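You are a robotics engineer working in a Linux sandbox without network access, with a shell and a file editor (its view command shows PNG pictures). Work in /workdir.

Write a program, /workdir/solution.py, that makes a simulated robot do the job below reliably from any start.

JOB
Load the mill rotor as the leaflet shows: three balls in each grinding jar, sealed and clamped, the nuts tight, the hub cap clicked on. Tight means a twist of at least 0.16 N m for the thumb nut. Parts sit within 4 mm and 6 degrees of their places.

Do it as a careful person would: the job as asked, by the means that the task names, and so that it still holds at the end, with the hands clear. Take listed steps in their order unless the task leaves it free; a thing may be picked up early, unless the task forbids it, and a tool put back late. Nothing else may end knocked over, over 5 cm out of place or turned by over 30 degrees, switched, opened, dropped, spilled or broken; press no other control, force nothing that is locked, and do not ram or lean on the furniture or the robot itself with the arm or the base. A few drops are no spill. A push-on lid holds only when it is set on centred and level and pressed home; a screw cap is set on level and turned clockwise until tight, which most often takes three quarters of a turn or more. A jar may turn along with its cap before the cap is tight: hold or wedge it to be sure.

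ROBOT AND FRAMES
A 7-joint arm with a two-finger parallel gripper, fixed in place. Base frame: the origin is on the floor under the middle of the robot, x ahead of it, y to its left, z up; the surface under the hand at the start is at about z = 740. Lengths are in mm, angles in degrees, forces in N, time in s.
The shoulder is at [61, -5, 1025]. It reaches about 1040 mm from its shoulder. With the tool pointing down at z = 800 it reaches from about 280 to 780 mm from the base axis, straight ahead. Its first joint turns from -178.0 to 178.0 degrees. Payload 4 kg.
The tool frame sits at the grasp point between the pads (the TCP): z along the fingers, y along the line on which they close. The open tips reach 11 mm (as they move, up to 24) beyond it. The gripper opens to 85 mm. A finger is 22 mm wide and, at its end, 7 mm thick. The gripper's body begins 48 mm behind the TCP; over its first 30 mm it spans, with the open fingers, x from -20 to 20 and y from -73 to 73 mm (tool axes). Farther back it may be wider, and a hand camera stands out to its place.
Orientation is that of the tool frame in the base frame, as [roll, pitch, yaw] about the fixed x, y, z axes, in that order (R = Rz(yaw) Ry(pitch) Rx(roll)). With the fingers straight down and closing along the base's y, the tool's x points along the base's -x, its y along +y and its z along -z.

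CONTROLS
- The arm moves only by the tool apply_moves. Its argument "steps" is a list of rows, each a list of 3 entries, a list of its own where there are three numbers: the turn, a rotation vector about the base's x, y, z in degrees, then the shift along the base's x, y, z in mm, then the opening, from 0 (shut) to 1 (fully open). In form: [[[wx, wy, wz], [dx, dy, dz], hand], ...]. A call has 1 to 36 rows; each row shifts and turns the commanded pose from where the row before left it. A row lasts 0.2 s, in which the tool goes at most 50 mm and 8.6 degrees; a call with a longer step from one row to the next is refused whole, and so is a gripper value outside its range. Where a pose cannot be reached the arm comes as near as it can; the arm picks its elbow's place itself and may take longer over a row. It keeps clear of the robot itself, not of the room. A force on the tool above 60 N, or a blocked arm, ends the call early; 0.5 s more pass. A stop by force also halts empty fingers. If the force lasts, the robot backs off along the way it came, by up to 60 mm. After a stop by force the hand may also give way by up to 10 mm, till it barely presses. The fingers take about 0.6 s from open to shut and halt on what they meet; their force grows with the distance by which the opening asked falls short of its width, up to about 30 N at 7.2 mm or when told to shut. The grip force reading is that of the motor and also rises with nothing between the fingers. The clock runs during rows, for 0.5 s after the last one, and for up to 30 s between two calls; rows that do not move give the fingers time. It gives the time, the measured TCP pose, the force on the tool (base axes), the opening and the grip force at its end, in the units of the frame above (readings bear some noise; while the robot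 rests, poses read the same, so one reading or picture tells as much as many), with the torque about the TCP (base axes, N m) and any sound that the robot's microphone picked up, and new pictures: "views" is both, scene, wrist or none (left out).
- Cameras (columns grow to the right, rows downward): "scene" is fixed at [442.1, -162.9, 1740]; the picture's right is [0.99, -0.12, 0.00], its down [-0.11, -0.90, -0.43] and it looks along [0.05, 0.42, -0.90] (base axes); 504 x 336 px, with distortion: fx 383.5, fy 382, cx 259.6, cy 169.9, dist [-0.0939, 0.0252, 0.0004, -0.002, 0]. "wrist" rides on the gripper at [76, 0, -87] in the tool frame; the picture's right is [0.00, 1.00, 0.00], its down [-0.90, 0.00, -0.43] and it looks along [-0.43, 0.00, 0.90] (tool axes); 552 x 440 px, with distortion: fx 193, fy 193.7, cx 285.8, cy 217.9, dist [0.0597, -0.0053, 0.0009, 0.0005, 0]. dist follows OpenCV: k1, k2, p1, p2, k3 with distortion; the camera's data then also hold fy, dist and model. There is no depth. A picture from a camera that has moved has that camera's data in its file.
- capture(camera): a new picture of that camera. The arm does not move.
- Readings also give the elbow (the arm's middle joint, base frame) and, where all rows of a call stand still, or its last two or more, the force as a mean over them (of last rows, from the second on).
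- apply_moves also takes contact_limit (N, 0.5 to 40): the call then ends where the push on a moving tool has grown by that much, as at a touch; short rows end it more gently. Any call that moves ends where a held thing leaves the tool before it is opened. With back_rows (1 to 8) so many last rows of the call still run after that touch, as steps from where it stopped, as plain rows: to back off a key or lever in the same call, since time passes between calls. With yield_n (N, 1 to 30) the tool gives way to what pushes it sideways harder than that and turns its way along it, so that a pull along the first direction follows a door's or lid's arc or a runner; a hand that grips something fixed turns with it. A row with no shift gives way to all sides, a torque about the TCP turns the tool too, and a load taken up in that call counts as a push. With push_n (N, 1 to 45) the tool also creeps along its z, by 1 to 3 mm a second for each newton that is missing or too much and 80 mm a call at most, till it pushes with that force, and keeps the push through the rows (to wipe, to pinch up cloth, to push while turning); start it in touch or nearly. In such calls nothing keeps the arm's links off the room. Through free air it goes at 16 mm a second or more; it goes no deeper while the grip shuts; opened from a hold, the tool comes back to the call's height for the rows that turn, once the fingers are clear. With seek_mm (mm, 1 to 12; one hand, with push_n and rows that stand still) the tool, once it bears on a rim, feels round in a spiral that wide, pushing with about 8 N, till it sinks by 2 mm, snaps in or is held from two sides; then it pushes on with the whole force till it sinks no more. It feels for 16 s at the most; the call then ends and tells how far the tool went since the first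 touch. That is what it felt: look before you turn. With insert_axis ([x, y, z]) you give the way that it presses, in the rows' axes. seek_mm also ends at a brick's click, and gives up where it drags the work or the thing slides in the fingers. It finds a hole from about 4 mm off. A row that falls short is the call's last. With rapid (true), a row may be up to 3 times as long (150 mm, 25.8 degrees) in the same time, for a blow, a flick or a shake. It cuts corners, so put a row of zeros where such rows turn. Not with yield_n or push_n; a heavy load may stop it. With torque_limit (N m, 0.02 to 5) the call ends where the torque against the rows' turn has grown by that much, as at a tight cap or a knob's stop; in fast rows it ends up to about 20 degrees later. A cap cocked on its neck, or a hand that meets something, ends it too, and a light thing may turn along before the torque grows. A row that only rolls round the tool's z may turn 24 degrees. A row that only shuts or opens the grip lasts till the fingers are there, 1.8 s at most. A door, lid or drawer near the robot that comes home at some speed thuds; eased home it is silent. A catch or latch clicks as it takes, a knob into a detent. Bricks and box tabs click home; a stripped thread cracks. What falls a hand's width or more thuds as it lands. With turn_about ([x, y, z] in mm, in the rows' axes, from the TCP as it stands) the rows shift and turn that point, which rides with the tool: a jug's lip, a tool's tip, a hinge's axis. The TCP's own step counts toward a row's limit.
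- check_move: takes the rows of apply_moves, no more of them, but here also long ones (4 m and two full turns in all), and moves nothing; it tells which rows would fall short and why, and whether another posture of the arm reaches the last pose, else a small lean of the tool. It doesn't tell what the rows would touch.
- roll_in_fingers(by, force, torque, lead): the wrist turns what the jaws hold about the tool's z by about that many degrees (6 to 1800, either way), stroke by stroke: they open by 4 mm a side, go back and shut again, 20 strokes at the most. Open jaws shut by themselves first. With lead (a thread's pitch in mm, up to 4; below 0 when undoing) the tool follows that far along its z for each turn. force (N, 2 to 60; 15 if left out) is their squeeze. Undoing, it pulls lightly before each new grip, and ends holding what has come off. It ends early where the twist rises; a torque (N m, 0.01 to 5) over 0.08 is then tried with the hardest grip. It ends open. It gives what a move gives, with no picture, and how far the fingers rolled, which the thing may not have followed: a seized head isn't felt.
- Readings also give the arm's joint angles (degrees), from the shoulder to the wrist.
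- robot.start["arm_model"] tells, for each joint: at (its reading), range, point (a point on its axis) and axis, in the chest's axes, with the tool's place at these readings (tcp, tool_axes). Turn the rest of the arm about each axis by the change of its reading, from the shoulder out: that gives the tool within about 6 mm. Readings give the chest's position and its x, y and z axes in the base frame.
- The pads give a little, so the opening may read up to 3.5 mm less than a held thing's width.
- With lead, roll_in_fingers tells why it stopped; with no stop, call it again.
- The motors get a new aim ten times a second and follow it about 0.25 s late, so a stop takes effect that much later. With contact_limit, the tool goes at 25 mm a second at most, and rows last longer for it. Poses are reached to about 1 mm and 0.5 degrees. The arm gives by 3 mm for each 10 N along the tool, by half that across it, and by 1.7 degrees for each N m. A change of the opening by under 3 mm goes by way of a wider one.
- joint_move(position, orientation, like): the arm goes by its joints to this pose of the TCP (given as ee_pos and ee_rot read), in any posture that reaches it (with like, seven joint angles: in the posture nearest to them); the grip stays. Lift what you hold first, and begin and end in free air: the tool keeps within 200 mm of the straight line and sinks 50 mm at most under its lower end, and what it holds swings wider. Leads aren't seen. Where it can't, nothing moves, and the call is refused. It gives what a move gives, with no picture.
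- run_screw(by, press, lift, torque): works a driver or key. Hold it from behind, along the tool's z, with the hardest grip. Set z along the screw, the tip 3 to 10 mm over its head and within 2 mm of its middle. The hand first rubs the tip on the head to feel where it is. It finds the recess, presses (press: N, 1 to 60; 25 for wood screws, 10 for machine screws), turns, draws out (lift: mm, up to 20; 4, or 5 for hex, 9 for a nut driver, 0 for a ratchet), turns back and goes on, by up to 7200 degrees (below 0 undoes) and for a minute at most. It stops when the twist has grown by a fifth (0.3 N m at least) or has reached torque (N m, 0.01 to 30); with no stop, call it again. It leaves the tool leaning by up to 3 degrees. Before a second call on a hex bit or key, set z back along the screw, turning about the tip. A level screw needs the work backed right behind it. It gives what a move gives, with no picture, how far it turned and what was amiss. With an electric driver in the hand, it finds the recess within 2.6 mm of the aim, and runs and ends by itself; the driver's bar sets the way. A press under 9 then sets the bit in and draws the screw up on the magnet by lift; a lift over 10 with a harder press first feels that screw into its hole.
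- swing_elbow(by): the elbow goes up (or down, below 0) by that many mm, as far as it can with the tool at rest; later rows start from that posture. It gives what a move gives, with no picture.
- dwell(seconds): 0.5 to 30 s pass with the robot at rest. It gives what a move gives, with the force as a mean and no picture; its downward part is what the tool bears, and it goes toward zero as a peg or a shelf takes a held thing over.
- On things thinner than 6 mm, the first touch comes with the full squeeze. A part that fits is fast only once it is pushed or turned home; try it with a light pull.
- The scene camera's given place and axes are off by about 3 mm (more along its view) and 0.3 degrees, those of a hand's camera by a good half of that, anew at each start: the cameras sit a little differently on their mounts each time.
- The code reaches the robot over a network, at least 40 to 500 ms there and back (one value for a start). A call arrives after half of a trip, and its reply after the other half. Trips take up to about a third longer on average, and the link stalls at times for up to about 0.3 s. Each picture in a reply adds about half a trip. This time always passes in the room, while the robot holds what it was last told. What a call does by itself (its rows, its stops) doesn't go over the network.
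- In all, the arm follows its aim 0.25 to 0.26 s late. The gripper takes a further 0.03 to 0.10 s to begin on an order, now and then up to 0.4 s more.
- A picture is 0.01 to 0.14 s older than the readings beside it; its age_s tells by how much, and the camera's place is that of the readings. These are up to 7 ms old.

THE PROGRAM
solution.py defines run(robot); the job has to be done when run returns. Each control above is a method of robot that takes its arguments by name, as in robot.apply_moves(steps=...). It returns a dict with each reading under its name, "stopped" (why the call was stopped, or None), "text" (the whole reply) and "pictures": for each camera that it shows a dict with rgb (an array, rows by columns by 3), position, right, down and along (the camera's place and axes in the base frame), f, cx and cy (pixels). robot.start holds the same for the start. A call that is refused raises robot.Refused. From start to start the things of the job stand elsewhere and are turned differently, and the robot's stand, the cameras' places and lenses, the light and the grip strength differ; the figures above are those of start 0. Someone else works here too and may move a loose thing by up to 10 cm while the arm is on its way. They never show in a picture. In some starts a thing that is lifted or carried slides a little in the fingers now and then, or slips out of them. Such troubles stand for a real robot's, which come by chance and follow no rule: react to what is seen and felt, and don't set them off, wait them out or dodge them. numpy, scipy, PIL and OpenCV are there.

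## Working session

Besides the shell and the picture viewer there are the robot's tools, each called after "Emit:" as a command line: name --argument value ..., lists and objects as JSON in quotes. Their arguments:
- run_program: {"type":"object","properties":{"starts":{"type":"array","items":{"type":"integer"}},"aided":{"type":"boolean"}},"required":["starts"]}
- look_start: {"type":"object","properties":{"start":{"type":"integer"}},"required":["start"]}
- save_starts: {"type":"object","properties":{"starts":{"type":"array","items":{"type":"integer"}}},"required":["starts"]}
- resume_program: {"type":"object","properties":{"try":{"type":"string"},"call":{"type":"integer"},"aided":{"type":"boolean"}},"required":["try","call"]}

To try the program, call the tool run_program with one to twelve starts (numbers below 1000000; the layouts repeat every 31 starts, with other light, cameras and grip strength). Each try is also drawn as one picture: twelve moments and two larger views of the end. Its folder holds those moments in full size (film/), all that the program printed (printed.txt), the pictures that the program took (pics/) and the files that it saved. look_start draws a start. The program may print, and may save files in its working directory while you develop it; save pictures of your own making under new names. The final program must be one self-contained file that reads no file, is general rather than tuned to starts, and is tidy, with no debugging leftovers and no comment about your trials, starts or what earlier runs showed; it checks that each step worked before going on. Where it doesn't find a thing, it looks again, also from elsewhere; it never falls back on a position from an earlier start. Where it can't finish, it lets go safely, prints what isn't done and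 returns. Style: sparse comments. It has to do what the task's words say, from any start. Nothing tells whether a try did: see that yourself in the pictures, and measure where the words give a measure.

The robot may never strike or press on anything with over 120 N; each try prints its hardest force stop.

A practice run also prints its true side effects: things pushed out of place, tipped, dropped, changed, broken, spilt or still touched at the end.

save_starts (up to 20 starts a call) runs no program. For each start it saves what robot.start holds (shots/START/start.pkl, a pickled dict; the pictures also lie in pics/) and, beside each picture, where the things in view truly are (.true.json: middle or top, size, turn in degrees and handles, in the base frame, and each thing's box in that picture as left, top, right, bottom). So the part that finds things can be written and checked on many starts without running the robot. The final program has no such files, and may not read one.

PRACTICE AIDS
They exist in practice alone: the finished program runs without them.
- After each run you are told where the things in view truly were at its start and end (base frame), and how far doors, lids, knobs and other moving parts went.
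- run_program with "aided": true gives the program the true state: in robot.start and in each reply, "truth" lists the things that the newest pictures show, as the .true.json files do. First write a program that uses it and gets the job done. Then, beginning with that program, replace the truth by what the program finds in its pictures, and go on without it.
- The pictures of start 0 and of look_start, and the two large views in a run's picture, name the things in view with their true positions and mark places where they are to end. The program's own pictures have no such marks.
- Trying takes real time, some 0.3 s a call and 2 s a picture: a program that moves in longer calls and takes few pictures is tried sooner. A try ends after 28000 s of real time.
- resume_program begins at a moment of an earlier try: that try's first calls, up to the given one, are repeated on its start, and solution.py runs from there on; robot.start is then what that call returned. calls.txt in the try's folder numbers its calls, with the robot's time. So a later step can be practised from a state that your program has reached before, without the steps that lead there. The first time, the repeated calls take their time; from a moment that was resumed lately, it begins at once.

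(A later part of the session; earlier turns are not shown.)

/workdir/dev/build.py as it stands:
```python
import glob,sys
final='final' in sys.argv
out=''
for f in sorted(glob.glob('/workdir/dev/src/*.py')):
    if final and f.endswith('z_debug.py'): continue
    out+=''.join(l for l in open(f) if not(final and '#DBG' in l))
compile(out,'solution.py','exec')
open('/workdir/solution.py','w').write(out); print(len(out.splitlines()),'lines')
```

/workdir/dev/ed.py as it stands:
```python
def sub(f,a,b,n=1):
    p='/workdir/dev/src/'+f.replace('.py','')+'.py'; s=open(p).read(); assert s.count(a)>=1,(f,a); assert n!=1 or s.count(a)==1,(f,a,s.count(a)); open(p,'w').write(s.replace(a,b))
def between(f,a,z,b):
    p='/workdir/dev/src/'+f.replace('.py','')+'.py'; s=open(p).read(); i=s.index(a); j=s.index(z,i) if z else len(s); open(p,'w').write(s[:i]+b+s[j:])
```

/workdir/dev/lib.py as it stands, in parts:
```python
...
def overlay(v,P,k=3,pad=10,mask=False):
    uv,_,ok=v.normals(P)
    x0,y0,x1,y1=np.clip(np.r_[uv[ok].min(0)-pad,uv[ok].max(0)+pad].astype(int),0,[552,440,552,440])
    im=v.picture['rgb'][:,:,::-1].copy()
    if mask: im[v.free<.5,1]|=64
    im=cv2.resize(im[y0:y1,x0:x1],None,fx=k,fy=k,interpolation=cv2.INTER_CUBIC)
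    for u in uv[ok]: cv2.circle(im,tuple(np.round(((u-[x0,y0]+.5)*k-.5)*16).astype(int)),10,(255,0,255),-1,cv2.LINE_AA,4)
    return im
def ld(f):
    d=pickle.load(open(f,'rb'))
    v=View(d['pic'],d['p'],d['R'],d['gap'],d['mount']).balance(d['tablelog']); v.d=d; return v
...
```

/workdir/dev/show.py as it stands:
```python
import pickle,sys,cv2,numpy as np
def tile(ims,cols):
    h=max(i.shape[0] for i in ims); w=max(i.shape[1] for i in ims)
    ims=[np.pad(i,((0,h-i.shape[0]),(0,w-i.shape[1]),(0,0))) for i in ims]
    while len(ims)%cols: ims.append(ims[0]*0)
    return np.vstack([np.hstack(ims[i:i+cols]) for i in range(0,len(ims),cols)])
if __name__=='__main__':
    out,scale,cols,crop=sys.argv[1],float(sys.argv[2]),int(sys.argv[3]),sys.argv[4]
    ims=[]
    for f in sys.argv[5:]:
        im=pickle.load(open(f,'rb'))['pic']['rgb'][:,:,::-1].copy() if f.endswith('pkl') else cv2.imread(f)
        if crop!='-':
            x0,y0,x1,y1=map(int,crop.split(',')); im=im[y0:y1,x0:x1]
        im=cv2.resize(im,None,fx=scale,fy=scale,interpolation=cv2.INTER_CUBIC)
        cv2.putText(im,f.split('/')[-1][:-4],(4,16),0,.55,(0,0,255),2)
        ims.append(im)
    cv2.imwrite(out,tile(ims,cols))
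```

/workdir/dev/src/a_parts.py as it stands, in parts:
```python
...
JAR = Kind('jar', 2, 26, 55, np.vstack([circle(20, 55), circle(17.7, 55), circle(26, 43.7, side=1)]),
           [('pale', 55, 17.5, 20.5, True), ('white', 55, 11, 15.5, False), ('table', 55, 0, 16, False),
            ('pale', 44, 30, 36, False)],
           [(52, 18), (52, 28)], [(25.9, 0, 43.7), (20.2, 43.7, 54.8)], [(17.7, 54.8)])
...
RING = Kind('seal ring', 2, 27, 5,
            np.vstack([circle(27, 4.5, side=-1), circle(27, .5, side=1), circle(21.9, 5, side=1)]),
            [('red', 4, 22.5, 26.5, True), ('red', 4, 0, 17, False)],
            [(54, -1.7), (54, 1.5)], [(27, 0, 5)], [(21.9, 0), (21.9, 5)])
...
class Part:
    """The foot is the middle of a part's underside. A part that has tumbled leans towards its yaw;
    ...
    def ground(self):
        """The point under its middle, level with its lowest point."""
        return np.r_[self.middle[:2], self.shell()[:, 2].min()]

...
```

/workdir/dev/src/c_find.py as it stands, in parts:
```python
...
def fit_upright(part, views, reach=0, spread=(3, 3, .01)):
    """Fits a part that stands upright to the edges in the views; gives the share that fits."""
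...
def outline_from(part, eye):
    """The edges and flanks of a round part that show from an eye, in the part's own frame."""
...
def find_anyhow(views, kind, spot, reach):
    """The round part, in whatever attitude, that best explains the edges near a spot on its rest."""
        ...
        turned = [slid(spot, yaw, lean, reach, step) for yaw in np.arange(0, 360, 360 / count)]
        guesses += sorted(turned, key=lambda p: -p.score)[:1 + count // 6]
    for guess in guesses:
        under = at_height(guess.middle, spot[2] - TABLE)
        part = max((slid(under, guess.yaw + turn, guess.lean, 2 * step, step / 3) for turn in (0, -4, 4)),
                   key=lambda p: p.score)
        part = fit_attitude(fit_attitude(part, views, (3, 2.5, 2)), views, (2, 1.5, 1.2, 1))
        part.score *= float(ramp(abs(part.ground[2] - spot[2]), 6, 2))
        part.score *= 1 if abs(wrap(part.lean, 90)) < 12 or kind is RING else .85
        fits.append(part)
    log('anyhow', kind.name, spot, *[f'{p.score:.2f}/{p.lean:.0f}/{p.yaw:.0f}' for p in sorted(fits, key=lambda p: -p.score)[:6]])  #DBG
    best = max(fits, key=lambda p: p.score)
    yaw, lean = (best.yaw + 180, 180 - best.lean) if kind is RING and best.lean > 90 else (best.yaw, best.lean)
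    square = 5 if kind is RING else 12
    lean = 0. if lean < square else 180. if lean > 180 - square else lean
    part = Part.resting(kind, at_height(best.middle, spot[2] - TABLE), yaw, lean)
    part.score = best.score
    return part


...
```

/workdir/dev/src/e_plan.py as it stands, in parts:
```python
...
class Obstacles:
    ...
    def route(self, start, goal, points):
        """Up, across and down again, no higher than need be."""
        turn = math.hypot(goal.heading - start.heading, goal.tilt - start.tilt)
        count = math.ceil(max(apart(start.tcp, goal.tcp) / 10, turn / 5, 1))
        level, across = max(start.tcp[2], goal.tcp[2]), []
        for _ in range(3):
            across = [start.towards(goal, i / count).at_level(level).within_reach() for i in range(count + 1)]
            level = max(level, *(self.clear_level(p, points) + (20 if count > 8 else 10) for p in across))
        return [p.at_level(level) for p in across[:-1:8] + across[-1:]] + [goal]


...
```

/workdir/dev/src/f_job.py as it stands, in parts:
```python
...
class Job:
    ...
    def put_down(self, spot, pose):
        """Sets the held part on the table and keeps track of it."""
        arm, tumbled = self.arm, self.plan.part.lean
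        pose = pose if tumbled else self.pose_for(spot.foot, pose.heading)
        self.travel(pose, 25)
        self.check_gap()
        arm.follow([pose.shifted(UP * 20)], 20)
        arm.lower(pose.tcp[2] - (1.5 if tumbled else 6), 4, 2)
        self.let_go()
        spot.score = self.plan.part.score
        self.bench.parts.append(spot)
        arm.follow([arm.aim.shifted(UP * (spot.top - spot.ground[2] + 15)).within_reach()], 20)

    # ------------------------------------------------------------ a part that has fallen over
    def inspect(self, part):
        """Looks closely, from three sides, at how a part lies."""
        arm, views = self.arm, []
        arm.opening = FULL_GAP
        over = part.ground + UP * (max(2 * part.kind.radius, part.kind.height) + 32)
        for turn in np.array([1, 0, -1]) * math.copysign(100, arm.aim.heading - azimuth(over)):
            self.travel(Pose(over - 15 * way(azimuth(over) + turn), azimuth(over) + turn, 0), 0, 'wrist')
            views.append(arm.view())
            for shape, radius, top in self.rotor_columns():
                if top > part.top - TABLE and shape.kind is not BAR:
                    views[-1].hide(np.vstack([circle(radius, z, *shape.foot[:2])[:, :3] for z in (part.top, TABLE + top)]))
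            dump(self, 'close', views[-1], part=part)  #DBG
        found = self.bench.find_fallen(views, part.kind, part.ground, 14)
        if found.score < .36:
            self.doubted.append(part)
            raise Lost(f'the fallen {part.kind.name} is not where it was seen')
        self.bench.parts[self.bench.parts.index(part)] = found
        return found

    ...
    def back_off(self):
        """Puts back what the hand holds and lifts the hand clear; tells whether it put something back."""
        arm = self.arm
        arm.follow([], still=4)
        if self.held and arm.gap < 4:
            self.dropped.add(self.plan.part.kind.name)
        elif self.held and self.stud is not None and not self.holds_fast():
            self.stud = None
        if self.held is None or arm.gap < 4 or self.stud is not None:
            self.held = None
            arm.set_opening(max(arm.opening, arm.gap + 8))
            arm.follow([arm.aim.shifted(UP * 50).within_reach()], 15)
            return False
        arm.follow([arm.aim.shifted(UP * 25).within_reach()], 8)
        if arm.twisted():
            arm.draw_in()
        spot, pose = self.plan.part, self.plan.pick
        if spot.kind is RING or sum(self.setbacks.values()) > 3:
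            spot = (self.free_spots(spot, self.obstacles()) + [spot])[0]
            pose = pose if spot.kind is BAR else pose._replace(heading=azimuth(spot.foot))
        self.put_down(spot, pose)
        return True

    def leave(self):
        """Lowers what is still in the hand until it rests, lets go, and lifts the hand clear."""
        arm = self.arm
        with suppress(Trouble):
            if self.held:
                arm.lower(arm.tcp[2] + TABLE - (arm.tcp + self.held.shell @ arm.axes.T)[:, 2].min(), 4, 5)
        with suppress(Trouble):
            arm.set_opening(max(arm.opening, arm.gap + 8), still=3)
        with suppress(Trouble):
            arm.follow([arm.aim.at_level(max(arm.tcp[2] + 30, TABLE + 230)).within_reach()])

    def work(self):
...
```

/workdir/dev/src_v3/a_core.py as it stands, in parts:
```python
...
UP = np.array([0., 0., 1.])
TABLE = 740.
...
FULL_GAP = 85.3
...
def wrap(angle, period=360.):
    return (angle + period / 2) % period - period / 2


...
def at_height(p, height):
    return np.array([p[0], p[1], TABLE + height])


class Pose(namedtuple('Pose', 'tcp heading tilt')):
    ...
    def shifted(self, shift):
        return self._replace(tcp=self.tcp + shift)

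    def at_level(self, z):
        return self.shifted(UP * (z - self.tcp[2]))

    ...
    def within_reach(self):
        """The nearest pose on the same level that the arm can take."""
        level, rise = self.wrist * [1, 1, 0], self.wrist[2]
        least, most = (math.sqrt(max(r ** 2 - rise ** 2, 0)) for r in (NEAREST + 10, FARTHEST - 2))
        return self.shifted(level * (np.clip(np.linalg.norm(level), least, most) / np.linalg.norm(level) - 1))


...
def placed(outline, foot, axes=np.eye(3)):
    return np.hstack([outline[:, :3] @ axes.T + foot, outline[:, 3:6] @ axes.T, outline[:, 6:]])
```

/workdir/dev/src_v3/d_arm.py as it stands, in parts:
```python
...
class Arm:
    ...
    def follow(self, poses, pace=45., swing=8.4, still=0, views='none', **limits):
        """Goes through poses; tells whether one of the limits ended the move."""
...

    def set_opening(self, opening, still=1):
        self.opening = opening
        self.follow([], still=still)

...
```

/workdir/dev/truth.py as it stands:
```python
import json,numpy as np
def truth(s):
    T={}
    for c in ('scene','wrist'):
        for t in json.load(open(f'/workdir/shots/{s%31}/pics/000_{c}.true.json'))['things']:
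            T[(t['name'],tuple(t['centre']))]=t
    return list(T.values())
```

View /workdir/v/a.png

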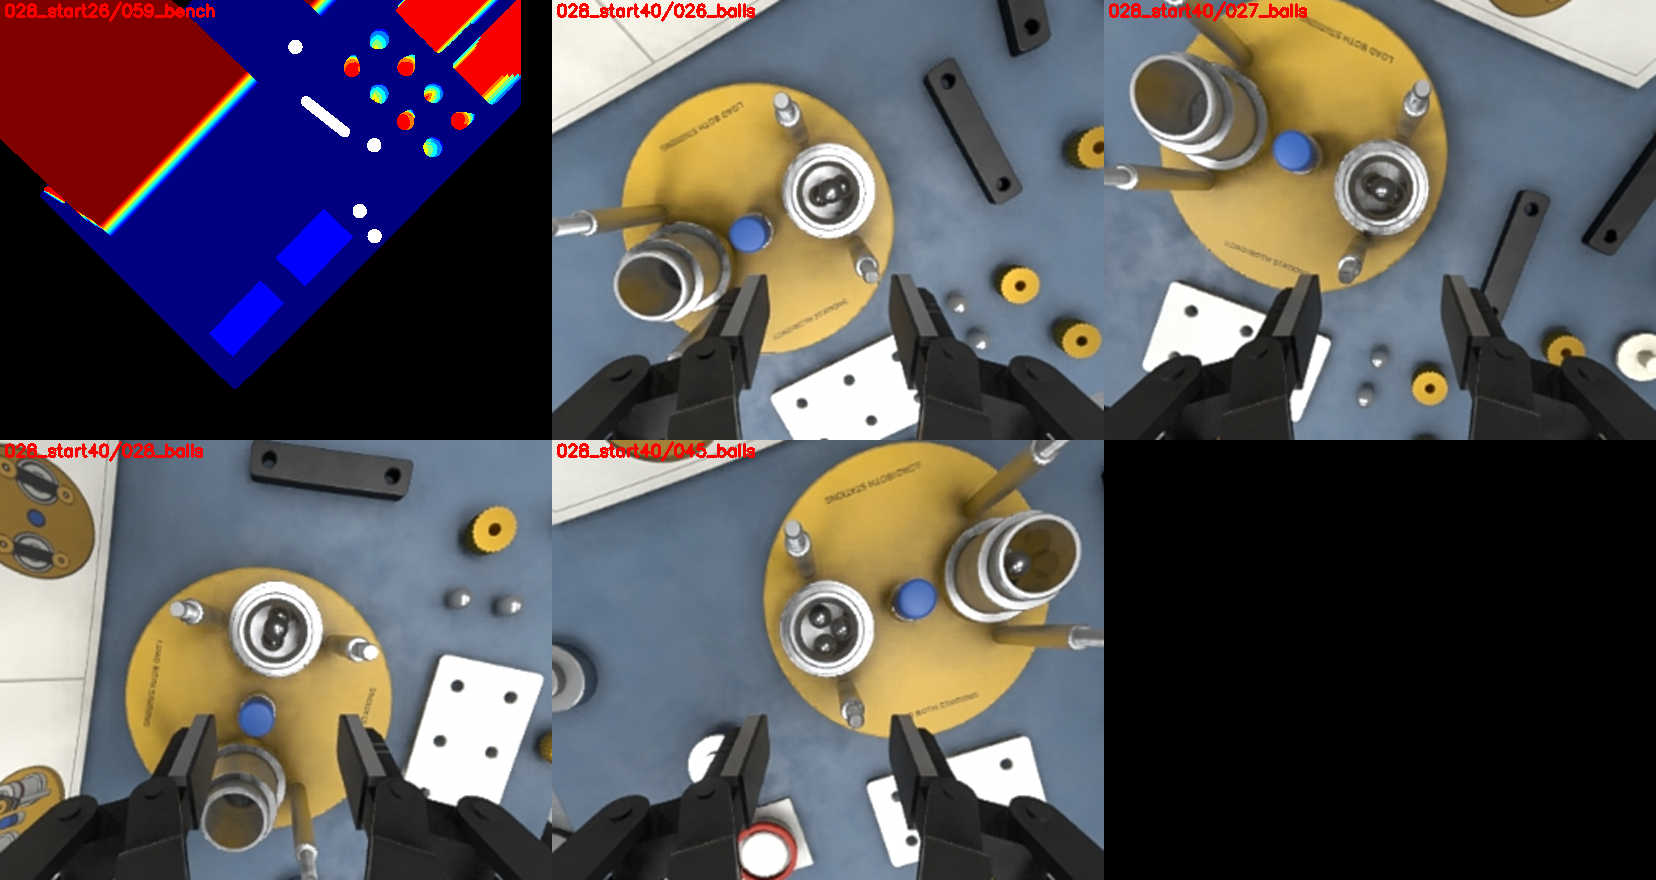

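```bash
cd /workdir/dev; cat > t45.py <<'E'
from lib import *
ims=[]
for ids in ((28,29,30),(41,42,43)):
    V=[ld(f'/workdir/runs/028_start30/{i:03d}_close.pkl') for i in ids]
    p=find_anyhow(V,JAR,at_height([559.2,396.3],0),14); print(p.score,p.middle,p.lean)
    q=Part(JAR,at_height([559.2,396.3],0)); print('upright',fit_upright(q,V,4),q.foot)
    ims+=[cv2.resize(overlay(v,placed(outline_from(p,v.eye),p.foot,p.axes),3,25,True),(420,420)) for v in V]
cv2.imwrite('/workdir/v/a.png',tile(ims,3))
E
python3 t45.py
```

```text
    anyhow jar [559.2 396.3 740. ] 0.30/1/131 0.18/95/-126 0.18/89/151 0.18/52/-17 0.18/29/-152 0.17/92/142
0.29654476574627786 [559.32 396.48 767.5 ] 0.0
upright 0.7777777777777778 [559.06 396.17 740.  ]
    anyhow jar [559.2 396.3 740. ] 0.38/1/109 0.21/155/5 0.19/153/178 0.18/96/-126 0.17/54/97 0.17/89/153
0.38414634146341464 [559.33 396.55 767.5 ] 0.0
upright 0.62 [558.88 396.17 740.  ]
```

View /workdir/v/a.png

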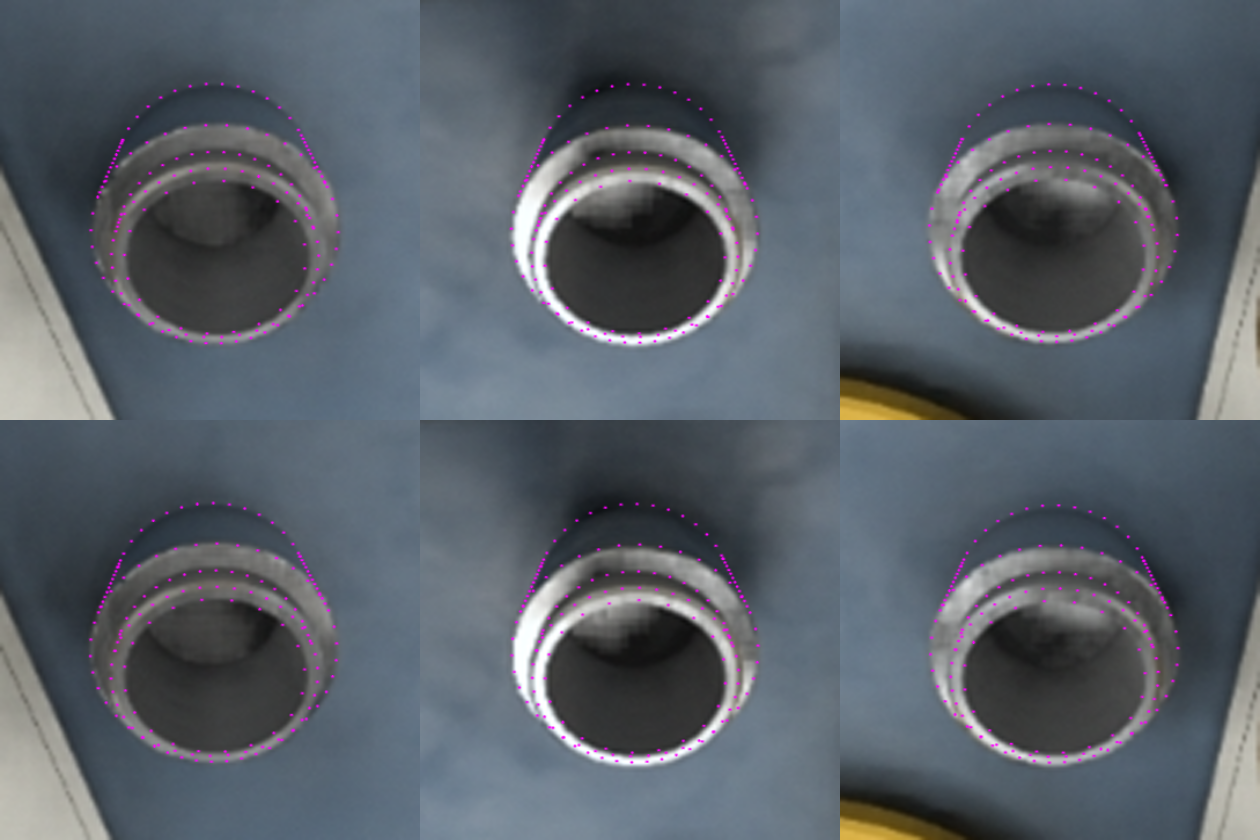

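```bash
cd /workdir/dev; cat > e9.py <<'E'
from ed import *
sub('c_find', """        part.score *= 1 if abs(wrap(part.lean, 90)) < 12 or kind is RING else .85
""", """        part.score *= 1 if abs(wrap(part.lean, 90)) < 12 or kind is RING else .85
        if kind is JAR and part.lean < 12:  # its flank mirrors the table, but its rim is plain to see
            part.score = max(part.score, .6 * fit_upright(Part(kind, at_height(part.middle, spot[2] - TABLE)), views))
        fits.append(part)
""")
sub('c_find', "        fits.append(part)\n        fits.append(part)\n", "        fits.append(part)\n")
sub('f_job', "        if found.score < .36:\n", "        if found.score < .34 - .02 * sum(self.setbacks.values()):\n")
sub('e_plan', "level, across = max(start.tcp[2], goal.tcp[2]), []", "level, across = max(min(start.tcp[2], TABLE + 220), goal.tcp[2]), []")
sub('d_arm', """    def set_opening(self""", """    def rise(self, height, pace):
        \"\"\"Goes up by so much, or as far as it can.\"\"\"
        with suppress(Short):
            self.follow([self.aim.shifted(UP * height).within_reach()], pace)

    def set_opening(self""")
sub('f_job', "            arm.follow([arm.aim.shifted(UP * 50).within_reach()], 15)\n", "            arm.rise(50, 15)\n")
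sub('f_job', "        arm.follow([arm.aim.shifted(UP * 25).within_reach()], 8)\n", "        arm.rise(25, 8)\n")
sub('f_job', "        arm.follow([arm.aim.shifted(UP * (spot.top - spot.ground[2] + 15)).within_reach()], 20)\n", "        arm.rise(spot.top - spot.ground[2] + 15, 20)\n")
sub('f_job', "            arm.follow([arm.aim.at_level(max(arm.tcp[2] + 30, TABLE + 230)).within_reach()])\n", "            arm.rise(max(30, TABLE + 230 - arm.tcp[2]), 45)\n")
sub('f_job', "            arm.set_opening(max(arm.opening, arm.gap + 8))\n", "            arm.set_opening(min(max(arm.opening, arm.gap + 8), FULL_GAP))\n")
E
python3 e9.py; python3 t45.py; sed -n '/    def back_off/,/    def work/p' src/f_job.py
```

```text
    anyhow jar [559.2 396.3 740. ] 0.47/1/131 0.18/95/-126 0.18/89/151 0.18/52/-17 0.18/29/-152 0.17/92/142
0.4683760683760683 [559.32 396.48 767.5 ] 0.0
upright 0.7777777777777778 [559.06 396.17 740.  ]
    anyhow jar [559.2 396.3 740. ] 0.38/1/109 0.21/155/5 0.19/153/178 0.18/96/-126 0.17/54/97 0.17/89/153
0.38414634146341464 [559.33 396.55 767.5 ] 0.0
upright 0.62 [558.88 396.17 740.  ]
    def back_off(self):
        """Puts back what the hand holds and lifts the hand clear; tells whether it put something back."""
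        arm = self.arm
        arm.follow([], still=4)
        if self.held and arm.gap < 4:
            self.dropped.add(self.plan.part.kind.name)
        elif self.held and self.stud is not None and not self.holds_fast():
            self.stud = None
        if self.held is None or arm.gap < 4 or self.stud is not None:
            self.held = None
            arm.set_opening(min(max(arm.opening, arm.gap + 8), FULL_GAP))
            arm.rise(50, 15)
            return False
        arm.rise(25, 8)
        if arm.twisted():
            arm.draw_in()
        spot, pose = self.plan.part, self.plan.pick
        if spot.kind is RING or sum(self.setbacks.values()) > 3:
            spot = (self.free_spots(spot, self.obstacles()) + [spot])[0]
            pose = pose if spot.kind is BAR else pose._replace(heading=azimuth(spot.foot))
        self.put_down(spot, pose)
        return True

    def leave(self):
        """Lowers what is still in the hand until it rests, lets go, and lifts the hand clear."""
        arm = self.arm
        with suppress(Trouble):
            if self.held:
                arm.lower(arm.tcp[2] + TABLE - (arm.tcp + self.held.shell @ arm.axes.T)[:, 2].min(), 4, 5)
        with suppress(Trouble):
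            arm.set_opening(max(arm.opening, arm.gap + 8), still=3)
        with suppress(Trouble):
            arm.rise(max(30, TABLE + 230 - arm.tcp[2]), 45)

    def work(self):
```

```bash
cd /workdir/dev; python3 build.py
```

```text
1763 lines
```

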